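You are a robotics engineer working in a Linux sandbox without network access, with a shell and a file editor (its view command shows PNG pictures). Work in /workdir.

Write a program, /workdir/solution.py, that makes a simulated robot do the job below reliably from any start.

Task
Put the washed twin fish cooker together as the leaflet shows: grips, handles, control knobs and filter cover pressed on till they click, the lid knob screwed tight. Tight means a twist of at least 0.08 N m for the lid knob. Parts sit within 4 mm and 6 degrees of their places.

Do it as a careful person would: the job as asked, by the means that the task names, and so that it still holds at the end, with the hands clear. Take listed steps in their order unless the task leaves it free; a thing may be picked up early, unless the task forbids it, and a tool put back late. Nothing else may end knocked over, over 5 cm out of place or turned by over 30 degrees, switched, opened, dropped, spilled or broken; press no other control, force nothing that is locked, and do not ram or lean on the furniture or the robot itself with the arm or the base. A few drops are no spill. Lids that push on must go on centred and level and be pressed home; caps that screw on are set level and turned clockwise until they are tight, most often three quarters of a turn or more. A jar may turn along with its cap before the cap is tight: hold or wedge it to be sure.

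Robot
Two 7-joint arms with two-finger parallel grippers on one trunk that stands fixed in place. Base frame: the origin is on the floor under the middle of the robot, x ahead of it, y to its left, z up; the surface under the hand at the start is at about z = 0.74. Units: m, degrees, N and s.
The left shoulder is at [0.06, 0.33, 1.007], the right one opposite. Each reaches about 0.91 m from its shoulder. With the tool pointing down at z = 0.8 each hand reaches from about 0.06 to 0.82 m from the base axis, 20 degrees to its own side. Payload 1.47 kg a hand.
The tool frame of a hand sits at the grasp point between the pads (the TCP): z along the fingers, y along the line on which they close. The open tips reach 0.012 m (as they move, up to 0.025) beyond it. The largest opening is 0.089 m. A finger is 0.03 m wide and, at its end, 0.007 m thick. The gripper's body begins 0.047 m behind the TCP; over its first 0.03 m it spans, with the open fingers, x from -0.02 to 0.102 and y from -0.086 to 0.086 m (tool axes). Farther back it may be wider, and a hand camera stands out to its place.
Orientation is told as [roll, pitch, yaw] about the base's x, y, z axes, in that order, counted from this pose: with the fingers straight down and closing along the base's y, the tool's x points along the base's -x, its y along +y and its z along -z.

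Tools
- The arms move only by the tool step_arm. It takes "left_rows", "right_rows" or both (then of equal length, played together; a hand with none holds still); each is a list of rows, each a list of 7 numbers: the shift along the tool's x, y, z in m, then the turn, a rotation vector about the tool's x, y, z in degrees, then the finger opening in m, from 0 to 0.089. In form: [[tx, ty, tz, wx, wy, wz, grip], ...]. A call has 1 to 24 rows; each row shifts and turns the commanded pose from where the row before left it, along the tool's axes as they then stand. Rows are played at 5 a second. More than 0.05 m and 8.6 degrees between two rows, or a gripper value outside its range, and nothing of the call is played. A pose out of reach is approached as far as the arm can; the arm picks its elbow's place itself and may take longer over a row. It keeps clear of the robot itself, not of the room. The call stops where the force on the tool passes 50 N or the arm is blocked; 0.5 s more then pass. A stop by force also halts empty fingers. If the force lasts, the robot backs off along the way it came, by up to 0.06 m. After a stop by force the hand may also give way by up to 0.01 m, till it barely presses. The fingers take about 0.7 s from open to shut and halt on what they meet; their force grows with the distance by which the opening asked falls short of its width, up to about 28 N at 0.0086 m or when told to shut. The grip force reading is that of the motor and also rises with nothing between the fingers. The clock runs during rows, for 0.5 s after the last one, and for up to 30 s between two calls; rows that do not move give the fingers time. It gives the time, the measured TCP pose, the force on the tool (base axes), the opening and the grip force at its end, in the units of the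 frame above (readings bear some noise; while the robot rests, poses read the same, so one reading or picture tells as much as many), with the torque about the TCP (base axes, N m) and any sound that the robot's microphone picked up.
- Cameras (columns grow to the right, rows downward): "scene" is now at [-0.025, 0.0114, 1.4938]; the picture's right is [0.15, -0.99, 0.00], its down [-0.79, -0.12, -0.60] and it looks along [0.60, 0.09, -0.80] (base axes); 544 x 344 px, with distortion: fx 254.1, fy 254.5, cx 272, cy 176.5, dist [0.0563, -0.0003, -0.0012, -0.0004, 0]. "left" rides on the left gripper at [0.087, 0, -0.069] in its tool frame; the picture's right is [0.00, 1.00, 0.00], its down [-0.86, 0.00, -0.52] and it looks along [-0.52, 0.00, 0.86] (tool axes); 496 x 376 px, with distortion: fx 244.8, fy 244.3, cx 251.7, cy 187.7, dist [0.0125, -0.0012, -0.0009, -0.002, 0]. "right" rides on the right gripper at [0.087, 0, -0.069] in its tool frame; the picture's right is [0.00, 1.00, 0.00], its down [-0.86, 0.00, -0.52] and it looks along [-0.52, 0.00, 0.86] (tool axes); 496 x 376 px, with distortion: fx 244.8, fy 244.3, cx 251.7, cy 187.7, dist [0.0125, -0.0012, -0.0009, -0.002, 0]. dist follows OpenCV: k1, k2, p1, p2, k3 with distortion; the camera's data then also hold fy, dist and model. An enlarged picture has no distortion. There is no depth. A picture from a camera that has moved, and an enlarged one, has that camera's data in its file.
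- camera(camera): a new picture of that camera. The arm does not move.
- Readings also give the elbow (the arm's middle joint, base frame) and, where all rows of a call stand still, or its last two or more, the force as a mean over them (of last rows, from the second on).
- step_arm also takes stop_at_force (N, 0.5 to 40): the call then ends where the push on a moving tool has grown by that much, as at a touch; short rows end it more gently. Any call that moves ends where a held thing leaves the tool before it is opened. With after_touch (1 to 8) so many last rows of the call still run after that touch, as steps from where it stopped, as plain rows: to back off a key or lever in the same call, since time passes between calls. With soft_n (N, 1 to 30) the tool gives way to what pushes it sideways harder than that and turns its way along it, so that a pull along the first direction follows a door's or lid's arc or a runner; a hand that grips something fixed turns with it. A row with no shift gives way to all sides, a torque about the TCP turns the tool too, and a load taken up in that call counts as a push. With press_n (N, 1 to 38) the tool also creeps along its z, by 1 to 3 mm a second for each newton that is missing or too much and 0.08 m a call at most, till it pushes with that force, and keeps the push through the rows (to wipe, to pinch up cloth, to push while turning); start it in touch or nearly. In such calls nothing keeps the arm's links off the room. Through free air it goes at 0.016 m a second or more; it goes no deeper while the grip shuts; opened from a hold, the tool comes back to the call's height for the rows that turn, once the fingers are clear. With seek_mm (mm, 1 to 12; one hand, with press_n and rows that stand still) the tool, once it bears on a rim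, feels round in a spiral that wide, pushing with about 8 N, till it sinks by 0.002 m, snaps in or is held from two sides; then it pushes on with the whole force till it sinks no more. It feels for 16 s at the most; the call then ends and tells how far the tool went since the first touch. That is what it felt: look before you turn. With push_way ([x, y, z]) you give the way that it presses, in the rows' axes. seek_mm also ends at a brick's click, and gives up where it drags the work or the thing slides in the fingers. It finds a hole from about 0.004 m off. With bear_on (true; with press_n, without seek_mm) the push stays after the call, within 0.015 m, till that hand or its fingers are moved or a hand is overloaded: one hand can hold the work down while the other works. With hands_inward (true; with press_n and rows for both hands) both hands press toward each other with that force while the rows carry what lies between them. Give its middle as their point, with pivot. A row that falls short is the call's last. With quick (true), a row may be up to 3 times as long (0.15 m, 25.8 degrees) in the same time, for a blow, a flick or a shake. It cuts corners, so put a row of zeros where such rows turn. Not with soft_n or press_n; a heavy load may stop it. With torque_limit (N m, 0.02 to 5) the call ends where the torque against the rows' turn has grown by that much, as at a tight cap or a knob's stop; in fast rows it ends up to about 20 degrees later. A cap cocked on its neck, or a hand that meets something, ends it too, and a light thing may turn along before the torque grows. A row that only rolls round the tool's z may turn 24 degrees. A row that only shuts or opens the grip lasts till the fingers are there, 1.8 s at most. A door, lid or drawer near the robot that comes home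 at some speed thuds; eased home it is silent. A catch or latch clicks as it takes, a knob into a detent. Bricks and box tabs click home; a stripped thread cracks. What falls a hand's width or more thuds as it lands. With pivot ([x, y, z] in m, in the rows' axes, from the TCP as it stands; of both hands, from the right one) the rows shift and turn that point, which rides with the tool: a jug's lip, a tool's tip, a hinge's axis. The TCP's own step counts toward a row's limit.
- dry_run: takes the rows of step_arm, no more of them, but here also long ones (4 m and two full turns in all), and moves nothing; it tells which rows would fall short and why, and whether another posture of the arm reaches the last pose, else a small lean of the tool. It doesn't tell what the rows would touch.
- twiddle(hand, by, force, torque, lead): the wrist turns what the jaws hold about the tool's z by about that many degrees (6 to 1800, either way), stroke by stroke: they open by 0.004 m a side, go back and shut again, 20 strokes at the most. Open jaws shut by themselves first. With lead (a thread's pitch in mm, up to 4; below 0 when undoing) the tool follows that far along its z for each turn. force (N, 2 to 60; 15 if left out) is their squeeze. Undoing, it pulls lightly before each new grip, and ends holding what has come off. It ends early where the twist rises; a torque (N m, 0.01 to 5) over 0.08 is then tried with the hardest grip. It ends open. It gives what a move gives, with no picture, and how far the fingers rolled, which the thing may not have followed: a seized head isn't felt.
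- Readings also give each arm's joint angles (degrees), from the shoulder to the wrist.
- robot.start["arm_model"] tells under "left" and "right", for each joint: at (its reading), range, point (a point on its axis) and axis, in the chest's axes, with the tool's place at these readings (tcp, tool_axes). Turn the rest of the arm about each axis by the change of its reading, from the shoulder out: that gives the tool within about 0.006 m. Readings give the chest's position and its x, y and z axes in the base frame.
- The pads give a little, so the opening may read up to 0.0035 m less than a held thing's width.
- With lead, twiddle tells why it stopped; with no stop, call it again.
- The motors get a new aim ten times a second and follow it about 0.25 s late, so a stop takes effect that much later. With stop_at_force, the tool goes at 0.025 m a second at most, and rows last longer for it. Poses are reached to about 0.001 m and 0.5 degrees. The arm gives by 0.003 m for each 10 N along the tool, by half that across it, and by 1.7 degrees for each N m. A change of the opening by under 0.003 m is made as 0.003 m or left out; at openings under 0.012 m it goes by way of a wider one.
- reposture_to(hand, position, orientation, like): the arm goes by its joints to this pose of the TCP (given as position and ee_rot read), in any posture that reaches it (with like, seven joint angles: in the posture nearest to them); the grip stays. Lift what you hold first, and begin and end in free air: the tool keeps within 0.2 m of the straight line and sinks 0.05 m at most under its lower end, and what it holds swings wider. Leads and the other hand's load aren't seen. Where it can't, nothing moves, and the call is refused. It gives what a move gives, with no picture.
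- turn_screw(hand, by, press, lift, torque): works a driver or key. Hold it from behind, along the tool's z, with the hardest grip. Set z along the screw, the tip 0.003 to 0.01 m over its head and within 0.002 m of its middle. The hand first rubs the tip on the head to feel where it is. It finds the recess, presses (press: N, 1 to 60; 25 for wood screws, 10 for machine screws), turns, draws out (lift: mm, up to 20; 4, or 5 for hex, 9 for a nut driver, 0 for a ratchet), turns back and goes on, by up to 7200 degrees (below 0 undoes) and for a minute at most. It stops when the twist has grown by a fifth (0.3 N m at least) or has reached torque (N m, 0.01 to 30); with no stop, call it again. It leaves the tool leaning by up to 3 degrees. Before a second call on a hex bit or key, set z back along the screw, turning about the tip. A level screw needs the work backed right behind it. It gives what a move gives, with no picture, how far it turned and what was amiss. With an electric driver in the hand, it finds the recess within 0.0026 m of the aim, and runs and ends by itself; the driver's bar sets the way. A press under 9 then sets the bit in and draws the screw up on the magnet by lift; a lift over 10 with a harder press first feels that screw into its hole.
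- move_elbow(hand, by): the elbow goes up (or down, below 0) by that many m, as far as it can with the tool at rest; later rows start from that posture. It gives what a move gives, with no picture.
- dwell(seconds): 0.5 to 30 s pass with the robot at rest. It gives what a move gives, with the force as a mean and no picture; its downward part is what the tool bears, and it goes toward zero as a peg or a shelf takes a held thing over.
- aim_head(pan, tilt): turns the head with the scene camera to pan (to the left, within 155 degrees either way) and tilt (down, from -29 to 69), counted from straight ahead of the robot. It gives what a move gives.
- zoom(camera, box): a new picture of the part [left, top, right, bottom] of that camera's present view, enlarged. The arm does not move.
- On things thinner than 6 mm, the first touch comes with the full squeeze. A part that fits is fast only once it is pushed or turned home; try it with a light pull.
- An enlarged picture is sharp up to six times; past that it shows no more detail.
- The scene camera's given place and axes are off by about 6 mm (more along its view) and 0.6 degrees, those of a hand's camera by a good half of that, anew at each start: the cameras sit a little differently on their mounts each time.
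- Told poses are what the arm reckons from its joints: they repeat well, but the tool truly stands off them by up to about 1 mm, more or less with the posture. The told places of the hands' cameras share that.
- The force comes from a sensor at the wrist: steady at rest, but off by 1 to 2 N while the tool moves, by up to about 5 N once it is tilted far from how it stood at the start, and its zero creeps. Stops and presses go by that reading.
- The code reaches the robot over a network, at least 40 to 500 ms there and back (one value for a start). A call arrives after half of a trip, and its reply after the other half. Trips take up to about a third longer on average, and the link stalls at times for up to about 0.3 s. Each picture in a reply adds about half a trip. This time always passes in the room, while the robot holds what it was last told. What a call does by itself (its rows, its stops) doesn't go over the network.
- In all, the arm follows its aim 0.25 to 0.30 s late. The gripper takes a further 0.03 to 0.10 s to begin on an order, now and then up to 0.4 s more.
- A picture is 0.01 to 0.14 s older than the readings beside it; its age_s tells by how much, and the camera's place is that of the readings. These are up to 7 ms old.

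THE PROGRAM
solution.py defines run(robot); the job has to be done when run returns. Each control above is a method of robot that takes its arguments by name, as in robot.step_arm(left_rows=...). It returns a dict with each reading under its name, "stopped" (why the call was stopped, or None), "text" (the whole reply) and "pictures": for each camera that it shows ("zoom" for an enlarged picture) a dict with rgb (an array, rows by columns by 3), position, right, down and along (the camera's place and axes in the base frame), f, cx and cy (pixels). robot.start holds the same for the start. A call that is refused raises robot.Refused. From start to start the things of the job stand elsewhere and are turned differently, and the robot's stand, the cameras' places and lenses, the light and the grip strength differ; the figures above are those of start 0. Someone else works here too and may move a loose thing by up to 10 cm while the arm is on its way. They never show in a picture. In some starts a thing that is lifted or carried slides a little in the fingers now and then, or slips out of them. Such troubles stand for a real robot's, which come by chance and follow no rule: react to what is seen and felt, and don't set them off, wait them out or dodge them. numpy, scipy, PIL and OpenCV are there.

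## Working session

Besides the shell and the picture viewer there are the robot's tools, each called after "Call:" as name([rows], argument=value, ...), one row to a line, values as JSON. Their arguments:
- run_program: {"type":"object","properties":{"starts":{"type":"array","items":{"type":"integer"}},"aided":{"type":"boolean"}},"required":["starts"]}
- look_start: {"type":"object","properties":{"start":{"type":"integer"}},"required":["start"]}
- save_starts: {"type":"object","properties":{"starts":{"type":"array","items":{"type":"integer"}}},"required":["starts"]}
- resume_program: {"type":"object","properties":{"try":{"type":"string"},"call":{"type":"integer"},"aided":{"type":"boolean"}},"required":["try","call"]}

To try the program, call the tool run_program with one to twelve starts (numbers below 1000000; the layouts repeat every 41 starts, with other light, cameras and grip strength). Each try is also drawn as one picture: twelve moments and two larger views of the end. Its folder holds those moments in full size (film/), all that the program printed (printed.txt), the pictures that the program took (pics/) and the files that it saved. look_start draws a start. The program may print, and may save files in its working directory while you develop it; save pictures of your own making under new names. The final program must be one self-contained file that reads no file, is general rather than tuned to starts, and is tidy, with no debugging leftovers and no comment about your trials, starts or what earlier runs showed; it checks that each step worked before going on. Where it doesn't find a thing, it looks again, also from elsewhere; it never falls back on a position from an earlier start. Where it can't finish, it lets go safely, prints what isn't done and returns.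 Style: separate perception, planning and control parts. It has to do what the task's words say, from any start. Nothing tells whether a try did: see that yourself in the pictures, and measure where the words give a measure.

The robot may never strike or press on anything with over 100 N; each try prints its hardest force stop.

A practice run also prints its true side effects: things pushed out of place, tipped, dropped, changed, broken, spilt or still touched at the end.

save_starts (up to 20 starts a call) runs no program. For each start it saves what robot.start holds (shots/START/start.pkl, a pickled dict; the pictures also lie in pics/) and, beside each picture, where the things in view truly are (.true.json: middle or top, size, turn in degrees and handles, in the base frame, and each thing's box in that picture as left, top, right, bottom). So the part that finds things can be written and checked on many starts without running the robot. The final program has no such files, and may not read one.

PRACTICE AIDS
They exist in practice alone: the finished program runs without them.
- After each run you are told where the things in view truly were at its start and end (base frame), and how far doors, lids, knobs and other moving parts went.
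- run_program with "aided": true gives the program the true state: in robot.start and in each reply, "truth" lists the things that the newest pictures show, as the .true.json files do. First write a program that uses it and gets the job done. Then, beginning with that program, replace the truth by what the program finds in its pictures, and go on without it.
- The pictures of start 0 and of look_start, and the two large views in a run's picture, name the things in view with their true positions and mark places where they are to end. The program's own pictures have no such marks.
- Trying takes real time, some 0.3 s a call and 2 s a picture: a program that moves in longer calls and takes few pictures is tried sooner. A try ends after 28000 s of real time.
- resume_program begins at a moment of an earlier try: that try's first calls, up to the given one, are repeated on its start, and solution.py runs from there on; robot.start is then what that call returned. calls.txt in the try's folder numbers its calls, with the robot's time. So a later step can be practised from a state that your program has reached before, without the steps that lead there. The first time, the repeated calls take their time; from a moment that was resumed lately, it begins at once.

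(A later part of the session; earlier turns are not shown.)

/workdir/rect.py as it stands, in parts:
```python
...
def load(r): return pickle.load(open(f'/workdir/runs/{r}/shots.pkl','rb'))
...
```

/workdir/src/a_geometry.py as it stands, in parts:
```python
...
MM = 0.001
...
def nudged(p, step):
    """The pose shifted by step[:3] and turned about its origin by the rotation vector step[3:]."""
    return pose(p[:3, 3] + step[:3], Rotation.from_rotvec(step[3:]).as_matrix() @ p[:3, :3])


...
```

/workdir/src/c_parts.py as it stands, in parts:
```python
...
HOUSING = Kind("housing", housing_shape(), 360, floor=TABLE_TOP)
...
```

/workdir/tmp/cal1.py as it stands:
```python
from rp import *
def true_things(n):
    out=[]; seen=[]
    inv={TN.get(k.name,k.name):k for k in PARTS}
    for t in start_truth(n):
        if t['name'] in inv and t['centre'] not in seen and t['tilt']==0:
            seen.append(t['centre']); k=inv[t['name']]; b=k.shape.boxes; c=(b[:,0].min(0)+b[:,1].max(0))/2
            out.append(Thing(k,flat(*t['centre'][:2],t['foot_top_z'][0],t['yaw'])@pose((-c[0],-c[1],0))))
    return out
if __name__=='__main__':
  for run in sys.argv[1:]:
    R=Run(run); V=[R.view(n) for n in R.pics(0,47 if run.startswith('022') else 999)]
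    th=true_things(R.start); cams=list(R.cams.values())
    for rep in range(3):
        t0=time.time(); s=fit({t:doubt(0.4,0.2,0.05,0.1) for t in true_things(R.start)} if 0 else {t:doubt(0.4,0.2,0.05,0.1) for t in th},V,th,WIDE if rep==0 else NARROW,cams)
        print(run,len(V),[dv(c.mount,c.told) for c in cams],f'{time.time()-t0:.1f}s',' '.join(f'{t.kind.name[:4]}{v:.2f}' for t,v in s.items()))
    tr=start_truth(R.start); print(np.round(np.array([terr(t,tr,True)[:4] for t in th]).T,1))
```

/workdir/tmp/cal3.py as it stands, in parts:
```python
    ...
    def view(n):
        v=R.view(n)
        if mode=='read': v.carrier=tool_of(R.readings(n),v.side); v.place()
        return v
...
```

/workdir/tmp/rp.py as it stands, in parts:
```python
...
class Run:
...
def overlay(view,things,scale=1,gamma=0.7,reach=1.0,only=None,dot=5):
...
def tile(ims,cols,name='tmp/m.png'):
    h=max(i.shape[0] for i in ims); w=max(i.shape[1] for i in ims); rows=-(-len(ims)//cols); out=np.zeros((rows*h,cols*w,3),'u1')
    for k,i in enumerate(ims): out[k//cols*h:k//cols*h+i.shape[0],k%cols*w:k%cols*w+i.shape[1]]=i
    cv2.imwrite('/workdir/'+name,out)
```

View /workdir/tmp/m.png

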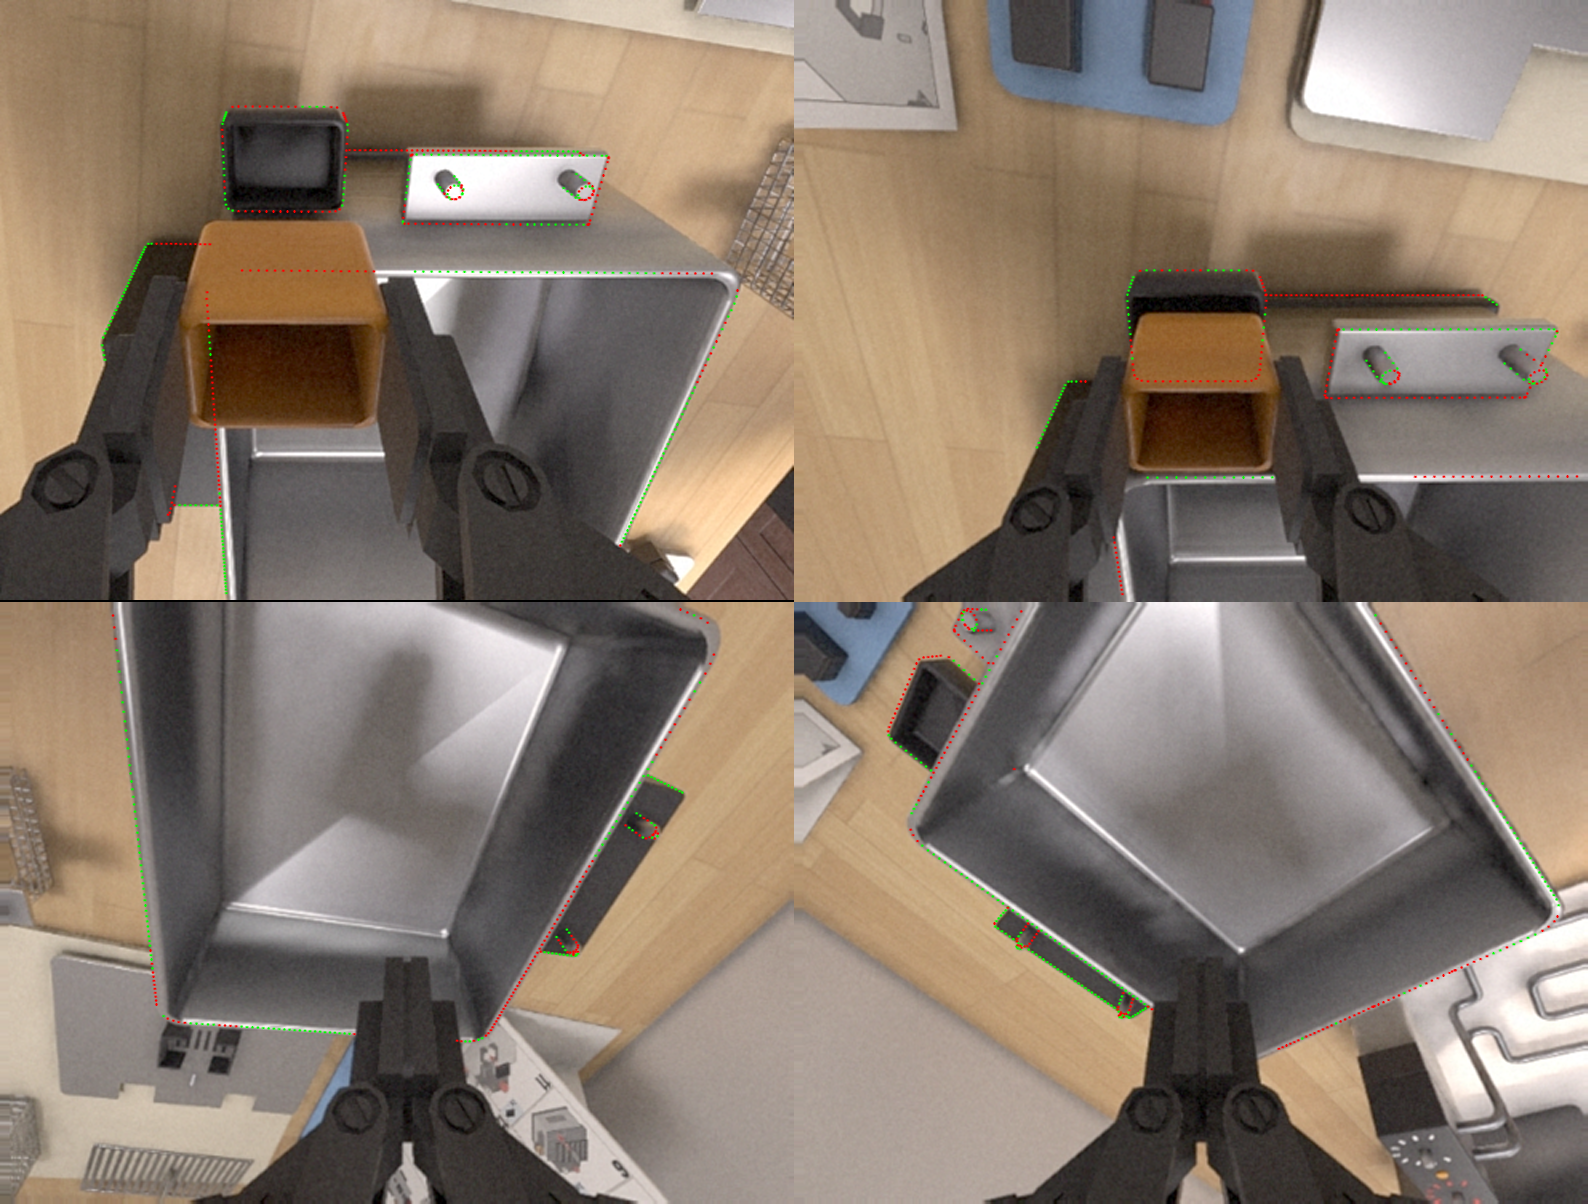

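```bash
cd /workdir && cat dimfit.py | head -80; sed -n 1,40p devshapes.py
```

```text
from devshapes import *
import pickle, scipy.sparse as sp
from devlib import R_of
def finger_boxes(w):
    return np.array([[[-0.017,min(k*(w/2-0.001),k*(w/2+0.016)),-0.08],[0.017,max(k*(w/2-0.001),k*(w/2+0.016)),0.014]] for k in(-1,1)]+[[[-0.03,-0.09,-0.2],[0.03,0.09,-0.035]]])
def dimfit(S,M,iters=(3,3,2,2,1.5,1,1,0.7,0.7),fixed={},he=None,free_tilt=()):
    names=list(M); P={n:D(M[n][1]) for n in names}; TT={n:M[n][2].copy() for n in names}
    col={}; N=0
    for n in names: col[n]=N; N+=6+len(P[n])
    cams=sorted(set(c['cam']+c.get('run','') for c in S)); ccol={h:N+6*i for i,h in enumerate(cams)}; N+=6*len(cams)
    grp=[];g=-1
    for c in S:
        if c['box'] is None: g+=1
        grp.append(g)
    g0=N; N+=6*(g+1); x=np.zeros(N)
    if he is not None:
        for h in cams: x[ccol[h]:ccol[h]+6]=he[h]
    V=[View(c,None) for c in S]
    def given(c):
        R=np.array([c['right'],c['down'],c['along']]).T; u,_,v=np.linalg.svd(R); return pose(c['position'],u@v)
    G=[given(c) for c in S]
    prior=np.zeros(N)
    for n in names:
        prior[col[n]:col[n]+6]=[1/2e-3,1/2e-3,1/3e-4,1/1e-3,1/1e-3,1/0.02]
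        if n in free_tilt: prior[col[n]+2:col[n]+5]=[1/3e-3,1/0.02,1/0.02]
        prior[col[n]+6:col[n]+6+len(P[n])]=[1e3 if k in fixed.get(n,()) else 1/3. for k in P[n]]
    for h in cams: prior[ccol[h]:ccol[h]+6]=[1/3e-3]*3+[1/0.005]*3
    prior[g0:]=np.tile([1/5e-4]*3+[1/1.5e-3]*3,g+1)
    for reach in iters:
        H=np.diag(prior**2); b=-prior**2*x; stats={}
        shapes={};dsh={}
        for n in names:
            P[n]=D({k:M[n][1][k]+x[col[n]+6+i] for i,k in enumerate(M[n][1])})
            TT[n]=nudged(M[n][2],x[col[n]:col[n]+6]); shapes[n]=M[n][0](P[n]); dsh[n]=[]
            for k in P[n]:
                q=D(P[n]); q[k]+=1e-5; r=M[n][0](q).rows
                dsh[n].append((r[:,:3]-shapes[n].rows[:,:3])/1e-5 if r.shape==shapes[n].rows.shape else np.zeros_like(shapes[n].rows[:,:3]))
                dsh[n][-1]=(dsh[n][-1],(r[:,12]-shapes[n].rows[:,12])/1e-5 if r.shape==shapes[n].rows.shape else np.zeros(len(shapes[n].rows)))
        for i,(c,v) in enumerate(zip(S,V)):
            cc=ccol[c['cam']+c.get('run','')]; gc=g0+6*grp[i]; h=c['cam']
            v.pose=nudged(G[i]@nudged(np.eye(4),x[cc:cc+6]),x[gc:gc+6])
            fb=(finger_boxes(c['st'][h+'_gripper_width']),pose(c['st'][h+'_position'],R_of(c['st'][h+'_ee_rot'])))
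            for n in names:
                if np.linalg.norm(TT[n][:3,3]-v.eye)>0.5 or n not in c.get('only',names): continue
                v.blockers=[fb]+[(shapes[m].boxes,TT[m]) for m in names if m!=n and np.linalg.norm(TT[m][:3,3]-TT[n][:3,3])<0.35 and m in c.get('only',names)]
                e=visible_edges(shapes[n],TT[n],v)
                if len(e.rows)<5: continue
                o,s=find_edges(v,e,reach*MM); gr=pixel_gradient(v,e)
                sc=np.clip(reach*MM*v.f/e.depths,1.6,40)
                w=np.clip((s-1)/4,0,1)*(1-np.minimum((o/sc)**2,1))**2
                sig=np.hypot(0.5,0.3e-3*v.f/e.depths)*3
                w=w/sig**2*np.where(v.f/e.depths<900,0.3,1)
                gl=gr@TT[n][:3,:3]; pixmm=v.f/e.depths
                Jd=np.array([(gl*d[e.rows]).sum(1)+dr[e.rows]*pixmm for d,dr in dsh[n]]).T
                Jo=np.c_[gr,np.cross(e.points-TT[n][:3,3],gr)]
                Jv=-np.c_[gr,np.cross(e.points-v.eye,gr)]
                Jc=np.c_[Jv[:,:3]@G[i][:3,:3],Jv[:,3:]@G[i][:3,:3]]
                J=np.c_[Jo,Jd,Jc,Jv]; idx=np.r_[col[n]+np.arange(6+len(P[n])),cc+np.arange(6),gc+np.arange(6)]
                H[np.ix_(idx,idx)]+=J.T@(J*w[:,None]); b[idx]+=J.T@(w*o)
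                stats.setdefault(n,[]).append((o/pixmm)[s>2]*1e3)
        x+=np.linalg.solve(H,b)
    sd=np.sqrt(np.diag(np.linalg.inv(H)))
    for n in names:
        d=x[col[n]:col[n]+6]
        print(n,'pose',(d[:3]*1e3).round(1),np.degrees(d[3:]).round(2),'mad %.2f'%np.median(abs(np.concatenate(stats.get(n,[[0]])))))
        print('    ',','.join(f"{k}={M[n][1][k]+x[col[n]+6+i]:.1f}"+('?' if sd[col[n]+6+i]>0.8 else '') for i,k in enumerate(M[n][1])))
    for h in cams: print(h,(x[ccol[h]:ccol[h]+3]*1e3).round(2),np.degrees(x[ccol[h]+3:ccol[h]+6]).round(3))
    y=x[g0:].reshape(-1,6); print('view sd',(y[:,:3].std(0)*1e3).round(2),np.degrees(y[:,3:].std(0)).round(3))
    for v in V: v.blockers=[]
    return V,shapes,TT,P
if __name__=='__main__':
    S=pickle.load(open('runs/007_start0/shots.pkl','rb'))
    he={'left':np.r_[-1.3e-3,-2.5e-3,3e-3,0,0.001,0.001],'right':np.r_[0.8e-3,-2e-3,2.5e-3,np.radians([0.15,0.15,0.35])]}
    V,shapes,TT,P=dimfit(S,M,he=he)
    pickle.dump(([v.pose for v in V],TT,{n:dict(p) for n,p in P.items()}),open('tmp/fit7.pkl','wb'))
    from montage import montage
    items=[(shapes[n],TT[n]) for n in M]
    montage([overlay(V[i],items,0.85) for i in (7,9,17,18,31,26,56,57,35,63,72,49,76,83,43,50)],'tmp/m.png',4)
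import sys; sys.path.insert(0,'/workdir')
for _f in ('a_geometry','b_shape','d_vision'): exec(open(f'/workdir/src/{_f}.py' if _f[0]=='a' else f'/workdir/old/{_f}.py').read())
class D(dict):
    __getattr__=dict.__getitem__
def housing(p):
    s=Shape(3)
    outer,inner=centred(p.W,p.D,12),centred(p.wi,p.di,8)
    s.prism(outer,8,p.H,1.5,foot=False); s.walls(outer,inner,8,p.H)
    s.block(-p.bw/2,p.bw/2,-p.bd/2,p.bd/2,p.bz,p.bh,2,shade=1)
    s.block(-p.kw/2,p.kw/2,99,p.ky,p.kz0,p.kz,2,shade=1)
    for k in(-1,1):
        s.post(k*p.hx,p.hy,p.hd,p.kz,p.hz-5,foot=False); s.paint(circle(1.8,k*p.hx,p.hy,6),p.hz,0)
        s.block(*sorted((k*119,k*p.tx)),p.tc-p.ty,p.tc+p.ty,p.tz-p.tt,p.tz,0.7)
        for j in(-1,1):
            s.post(k*p.px,p.pc+j*p.py,p.pd,p.tz,p.pz-1,0,foot=False)
            s.paint(circle(p.pd2/2,k*p.px,p.pc+j*p.py,12),p.pz,0)
    o=rectangle(p.cx0,p.cx1,p.cy0,p.cy1,4)
    s.prism(o,p.cz0,p.cz,1.2,shade=1); s.solid(p.cx0,p.cx1,p.cy0,p.cy1,p.cz0,p.cz-1)
    return s
def pot(p):
    s=Shape(4)
    s.prism(centred(p.W,p.D),p.H-2,p.H); s.prism(centred(p.wi,p.di,5)[::-1],0,p.H,0.5,foot=False,crease=True)
    s.walls(centred(p.W,p.D),centred(p.wi,p.di),p.H-2,p.H); s.walls(centred(p.wo,p.do),centred(p.wi,p.di),0,p.H)
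    s.prism(centred(p.wo,p.do,7),0,p.H-2,1.5,shade=1); s.solid(-p.wi/2,p.wi/2,-p.di/2,p.di/2,0,3)
    return s
def heater(p):
    s=Shape(3)
    s.block(-p.W/2,p.W/2,p.y0,p.y1,p.z0,p.H,1.5,shade=1)
    for k in(-1,1):
        s.post(k*p.sx,p.sy,p.sd,p.H,p.sz,0.8,foot=False,crease=True)
        for a in range(-30,211,30):
            s.paint(rectangle(p.r0,p.r1,-p.tw/2,p.tw/2)@turn(UP,a)[:2,:2].T+(k*p.sx,p.sy),p.H,-1)
        s.tube([(k*p.ux,p.y0+8,p.uz),(k*p.ux,p.uy,p.uz),(k*p.ux,p.uy,p.ez),(k*p.ux,p.ey1,p.ez),(k*p.ex,p.ey1,p.ez),(k*p.ex,p.ey0,p.ez),(k*p.ix,p.ey0,p.ez),(k*p.ix,p.iy,p.ez),(0,p.iy,p.ez)],p.td,10,1)
    s.paint(circle(p.lr,0,p.sy,12),p.lz,-1)
    return s
def lid(p):
    s=Shape(3)
    W,Dp=p.W/2,p.D/2
    o=np.array([(W,Dp),(p.nx,Dp),(p.nx,p.ny),(-p.nx,p.ny),(-p.nx,Dp),(-W,Dp),(-W,-Dp),(-p.f1,-Dp),(-p.f1,p.fy),(-p.f0,p.fy),(-p.f0,-Dp),(p.f0,-Dp),(p.f0,p.fy),(p.f1,p.fy),(p.f1,-Dp),(W,-Dp)])
    s.prism(o,p.z0,p.z1,0.5); s.solid(-W,W,p.fy,p.ny,p.z0,p.z1)
```

```bash
cd /workdir/tmp && cat > v1.py <<'E'
from cal1 import *
R=Run('022_start0'); cam=R.cams['left']; cam.mount=nudged(cam.told,np.r_[np.array([-0.1,-0.7,4.4])*MM,np.radians([-0.1,0,0.1])])
th=[t for t in true_things(0) if t.kind is HOUSING]
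def crop(n,x0,y0,w,h,s): return overlay(R.view(n),th,s,dot=8)[y0*s:(y0+h)*s,x0*s:(x0+w)*s]
tile([crop(66,300,80,180,130,4),crop(71,310,170,180,130,4),crop(35,316,0,180,130,4),crop(66,110,50,180,130,4)],2)
E
python3 v1.py
```

```text
(no output)
```

View /workdir/tmp/m.png

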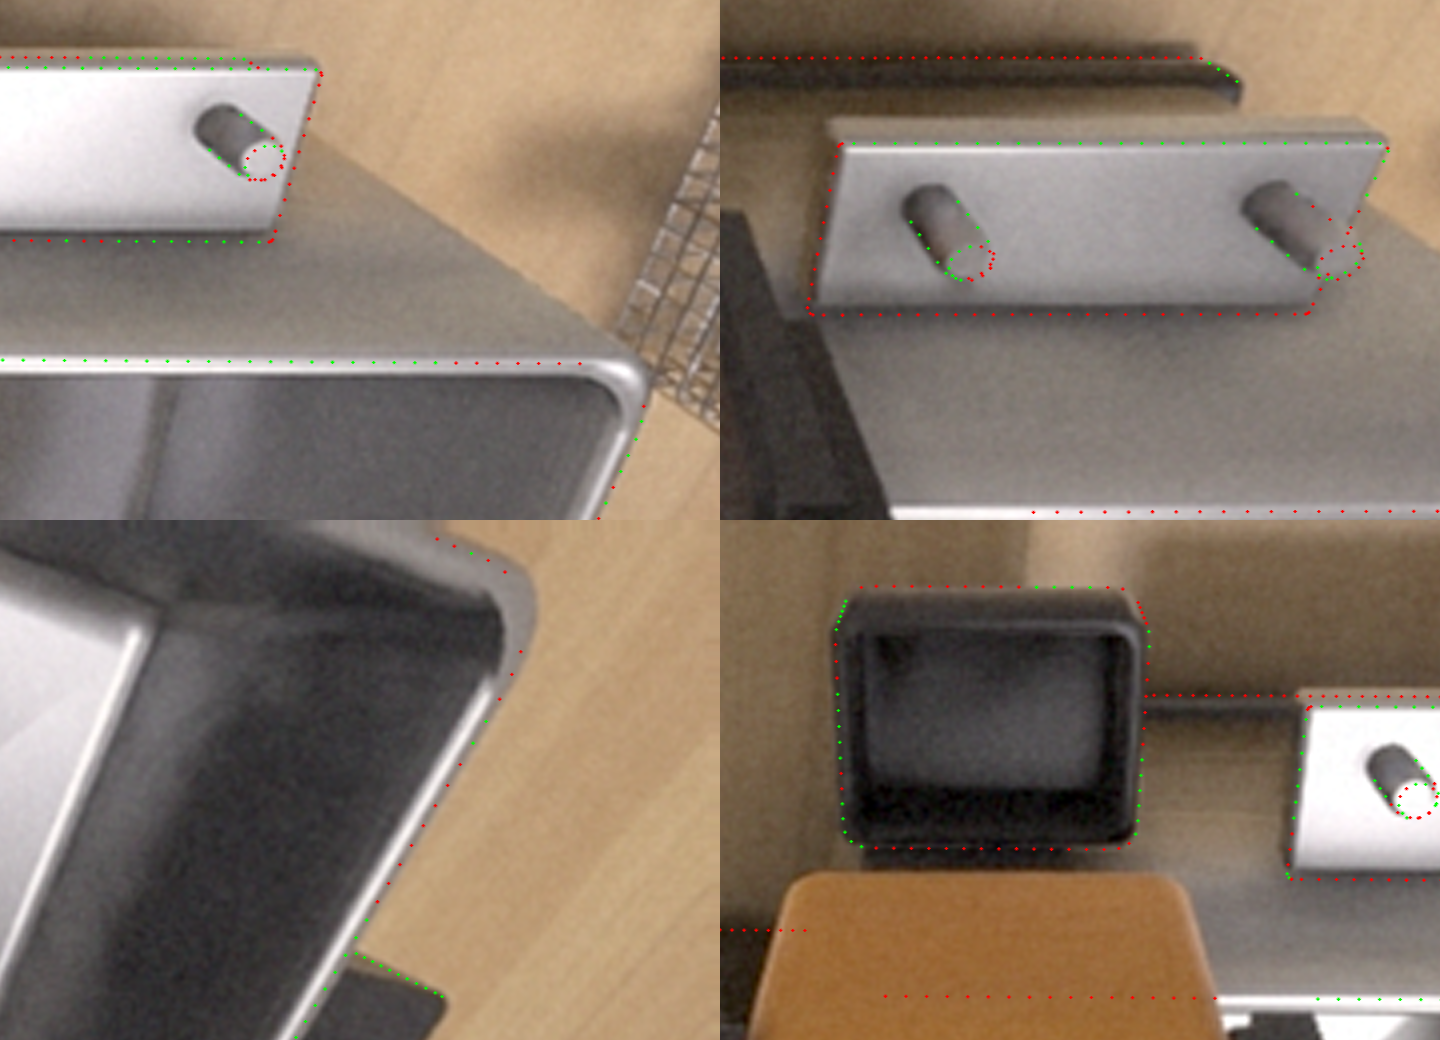

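```bash
cd /workdir && python3 - <<'E'
import pickle
for r in('007_start0','008_start4'):
    S=pickle.load(open(f'runs/{r}/shots.pkl','rb'))
    print(r,len(S),[k for k in S[0] if k!='rgb'])
    print([(i,c.get('tag'),c['cam'][0],'z' if c['box'] else 'w') for i,c in enumerate(S)])
E
cat devshapes.py | sed -n '/^M=/,$p' | cut -c1-200 | head -12; ls runs/01[3-8]*/*.pkl
```

```text
007_start0 84 ['position', 'right', 'down', 'along', 'f', 'cx', 'cy', 'fy', 'dist', 'model', 'age_s', 'tag', 'cam', 'truth', 'box', 'st']
[(0, 'housing', 'l', 'w'), (1, 'housing', 'l', 'z'), (2, 'housing', 'l', 'w'), (3, 'housing', 'l', 'z'), (4, 'housing', 'l', 'w'), (5, 'housing', 'l', 'z'), (6, 'housing', 'l', 'w'), (7, 'housing', 'l', 'z'), (8, 'housing', 'l', 'w'), (9, 'housing', 'l', 'z'), (10, 'housing', 'l', 'w'), (11, 'housing', 'l', 'z'), (12, 'housing', 'l', 'z'), (13, 'housing', 'l', 'w'), (14, 'housing', 'l', 'z'), (15, 'housing', 'l', 'z'), (16, 'housing', 'l', 'w'), (17, 'housing', 'l', 'z'), (18, 'housing', 'l', 'z'), (19, 'housing', 'l', 'w'), (20, 'housing', 'l', 'z'), (21, 'heater', 'l', 'w'), (22, 'heater', 'l', 'z'), (23, 'heater', 'l', 'w'), (24, 'heater', 'l', 'z'), (25, 'heater', 'l', 'w'), (26, 'heater', 'l', 'z'), (27, 'heater', 'l', 'z'), (28, 'heater', 'l', 'w'), (29, 'heater', 'l', 'z'), (30, 'heater', 'l', 'w'), (31, 'heater', 'l', 'z'), (32, 'pot', 'l', 'w'), (33, 'pot', 'l', 'z'), (34, 'pot', 'l', 'w'), (35, 'pot', 'l', 'z'), (36, 'pot', 'l', 'w'), (37, 'pot', 'l', 'z'), (38, 'small', 'l', 'w'), (39, 'small', 'l', 'z'), (40, 'small', 'l', 'z'), (41, 'small', 'l', 'w'), (42, 'small', 'l', 'z'), (43, 'small', 'l', 'z'), (44, 'small', 'l', 'w'), (45, 'small', 'l', 'z'), (46, 'small', 'l', 'z'), (47, 'small', 'l', 'z'), (48, 'small', 'l', 'w'), (49, 'small', 'l', 'z'),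 (50, 'small', 'l', 'z'), (51, 'small', 'l', 'z'), (52, 'basket', 'l', 'w'), (53, 'basket', 'l', 'z'), (54, 'basket', 'l', 'z'), (55, 'basket', 'l', 'w'), (56, 'basket', 'l', 'z'), (57, 'basket', 'l', 'z'), (58, 'lid', 'r', 'w'), (59, 'lid', 'r', 'z'), (60, 'lid', 'r', 'z'), (61, 'lid', 'r', 'w'), (62, 'lid', 'r', 'z'), (63, 'lid', 'r', 'z'), (64, 'lid', 'r', 'z'), (65, 'lid', 'r', 'w'), (66, 'lid', 'r', 'z'), (67, 'lid', 'r', 'z'), (68, 'tray', 'r', 'w'), (69, 'tray', 'r', 'z'), (70, 'tray', 'r', 'z'), (71, 'tray', 'r', 'w'), (72, 'tray', 'r', 'z'), (73, 'tray', 'r', 'z'), (74, 'tray', 'r', 'w'), (75, 'tray', 'r', 'z'), (76, 'tray', 'r', 'z'), (77, 'tray', 'r', 'w'), (78, 'tray', 'r', 'z'), (79, 'tray', 'r', 'z'), (80, 'guard', 'r', 'w'), (81, 'guard', 'r', 'z'), (82, 'guard', 'r', 'w'), (83, 'guard', 'r', 'z')]
008_start4 38 ['position', 'right', 'down', 'along', 'f', 'cx', 'cy', 'fy', 'dist', 'model', 'age_s', 'tag', 'cam', 'truth', 'box', 'st']
[(0, 'fingers', 'l', 'w'), (1, 'fingers', 'l', 'w'), (2, 'fingers', 'l', 'w'), (3, 'fingers', 'l', 'w'), (4, 'fingers', 'l', 'w'), (5, 'housing', 'l', 'w'), (6, 'housing', 'l', 'z'), (7, 'housing', 'l', 'z'), (8, 'housing', 'l', 'w'), (9, 'housing', 'l', 'z'), (10, 'housing', 'l', 'w'), (11, 'housing', 'l', 'z'), (12, 'housing', 'l', 'z'), (13, 'housing', 'l', 'w'), (14, 'housing', 'l', 'z'), (15, 'housing', 'l', 'w'), (16, 'housing', 'l', 'z'), (17, 'housing', 'l', 'w'), (18, 'housing', 'l', 'z'), (19, 'housing', 'l', 'w'), (20, 'housing', 'l', 'z'), (21, 'heater', 'l', 'w'), (22, 'heater', 'l', 'z'), (23, 'heater', 'l', 'w'), (24, 'heater', 'l', 'z'), (25, 'heater', 'l', 'w'), (26, 'heater', 'l', 'z'), (27, 'pot', 'l', 'w'), (28, 'pot', 'l', 'z'), (29, 'basket', 'l', 'w'), (30, 'basket', 'l', 'z'), (31, 'basket', 'l', 'z'),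 (32, 'basket', 'l', 'w'), (33, 'basket', 'l', 'z'), (34, 'basket', 'l', 'z'), (35, 'lid', 'l', 'w'), (36, 'lid', 'l', 'z'), (37, 'lid', 'l', 'z')]
M={
'housing':(housing,D(W=238,D=198,wi=230,di=190,H=125,bw=244,bd=204,bz=0,bh=10,kw=120,ky=156,kz0=5,kz=95,hx=40,hy=132,hd=7,hz=115,tx=150,ty=40,tc=-20,pc=-20,tz=91,tt=5,px=140,py=25,pd=8,pd2=6,pz=103,cx
'pot':(pot,D(W=246,D=206,H=100,wi=218,di=178,wo=224,do=184),T(.592,.857,.748,-174)),
'heater':(heater,D(W=128,y0=64,y1=111,z0=82,H=128,sx=38,sy=87.5,sd=6,sz=138,r0=17,r1=22,tw=2,ux=20,uz=108,uy=32,ez=12,ey1=3,ex=83.5,ey0=-108,ix=29,iy=-36,td=7,lr=4,lz=129),T(.524,.561,.748,-92)),
'lid':(lid,D(W=246,D=206,nx=33,ny=67,f0=36,f1=70,fy=-69,z0=6,z1=9,ox=33,oy=25,ix=30,iy=22,g=12,cy=23,fz=29,sw=3.5,sl=32,sp=8.3,ty=-42,td=6,tz=21),T(.536,-.055,.748,0)),
'guard':(guard,D(W=200,D=140,H=4,sw=5,sl=128,sp=11.8,bz=3,ft=3,fl=60,fz=60),T(.53,-.365,.748,173)),
'basket':(basket,D(W=91,D=131,H=58,t=3,tw=24,y0=-101,y1=-63,tz=84,tt=3,pw=8,pl=15,py=-87,pz=94),T(.358,.142,.74,98,0,18)),
'cup':(cup,D(W=33,D=43,H=40,t=2.5),T(.344,.645,.748,-45)),
'grip':(grip,D(W=24,D=84,h=12,W2=24,D2=84,H=24),T(.332,.593,.748,-92)),
'knob':(knob,D(d=30,H=17,w=2,r0=4,r1=14),T(.327,.796,.748,178)),
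'handle':(handle,D(W=24,y1=32,y2=60,H=18,w=22,y0=-60,z0=0.5,z1=17),T(.713,-.013,.748,0)),
'filt':(filt,D(W=57,D=41,H=9),T(.74,-.13,.748,0)),
runs/013_start0/shots.pkl
runs/014_start0/shots.pkl
runs/015_start0/shots.pkl
runs/016_start0/shots.pkl
runs/017_start0/shots.pkl
runs/018_start0/shots.pkl
```

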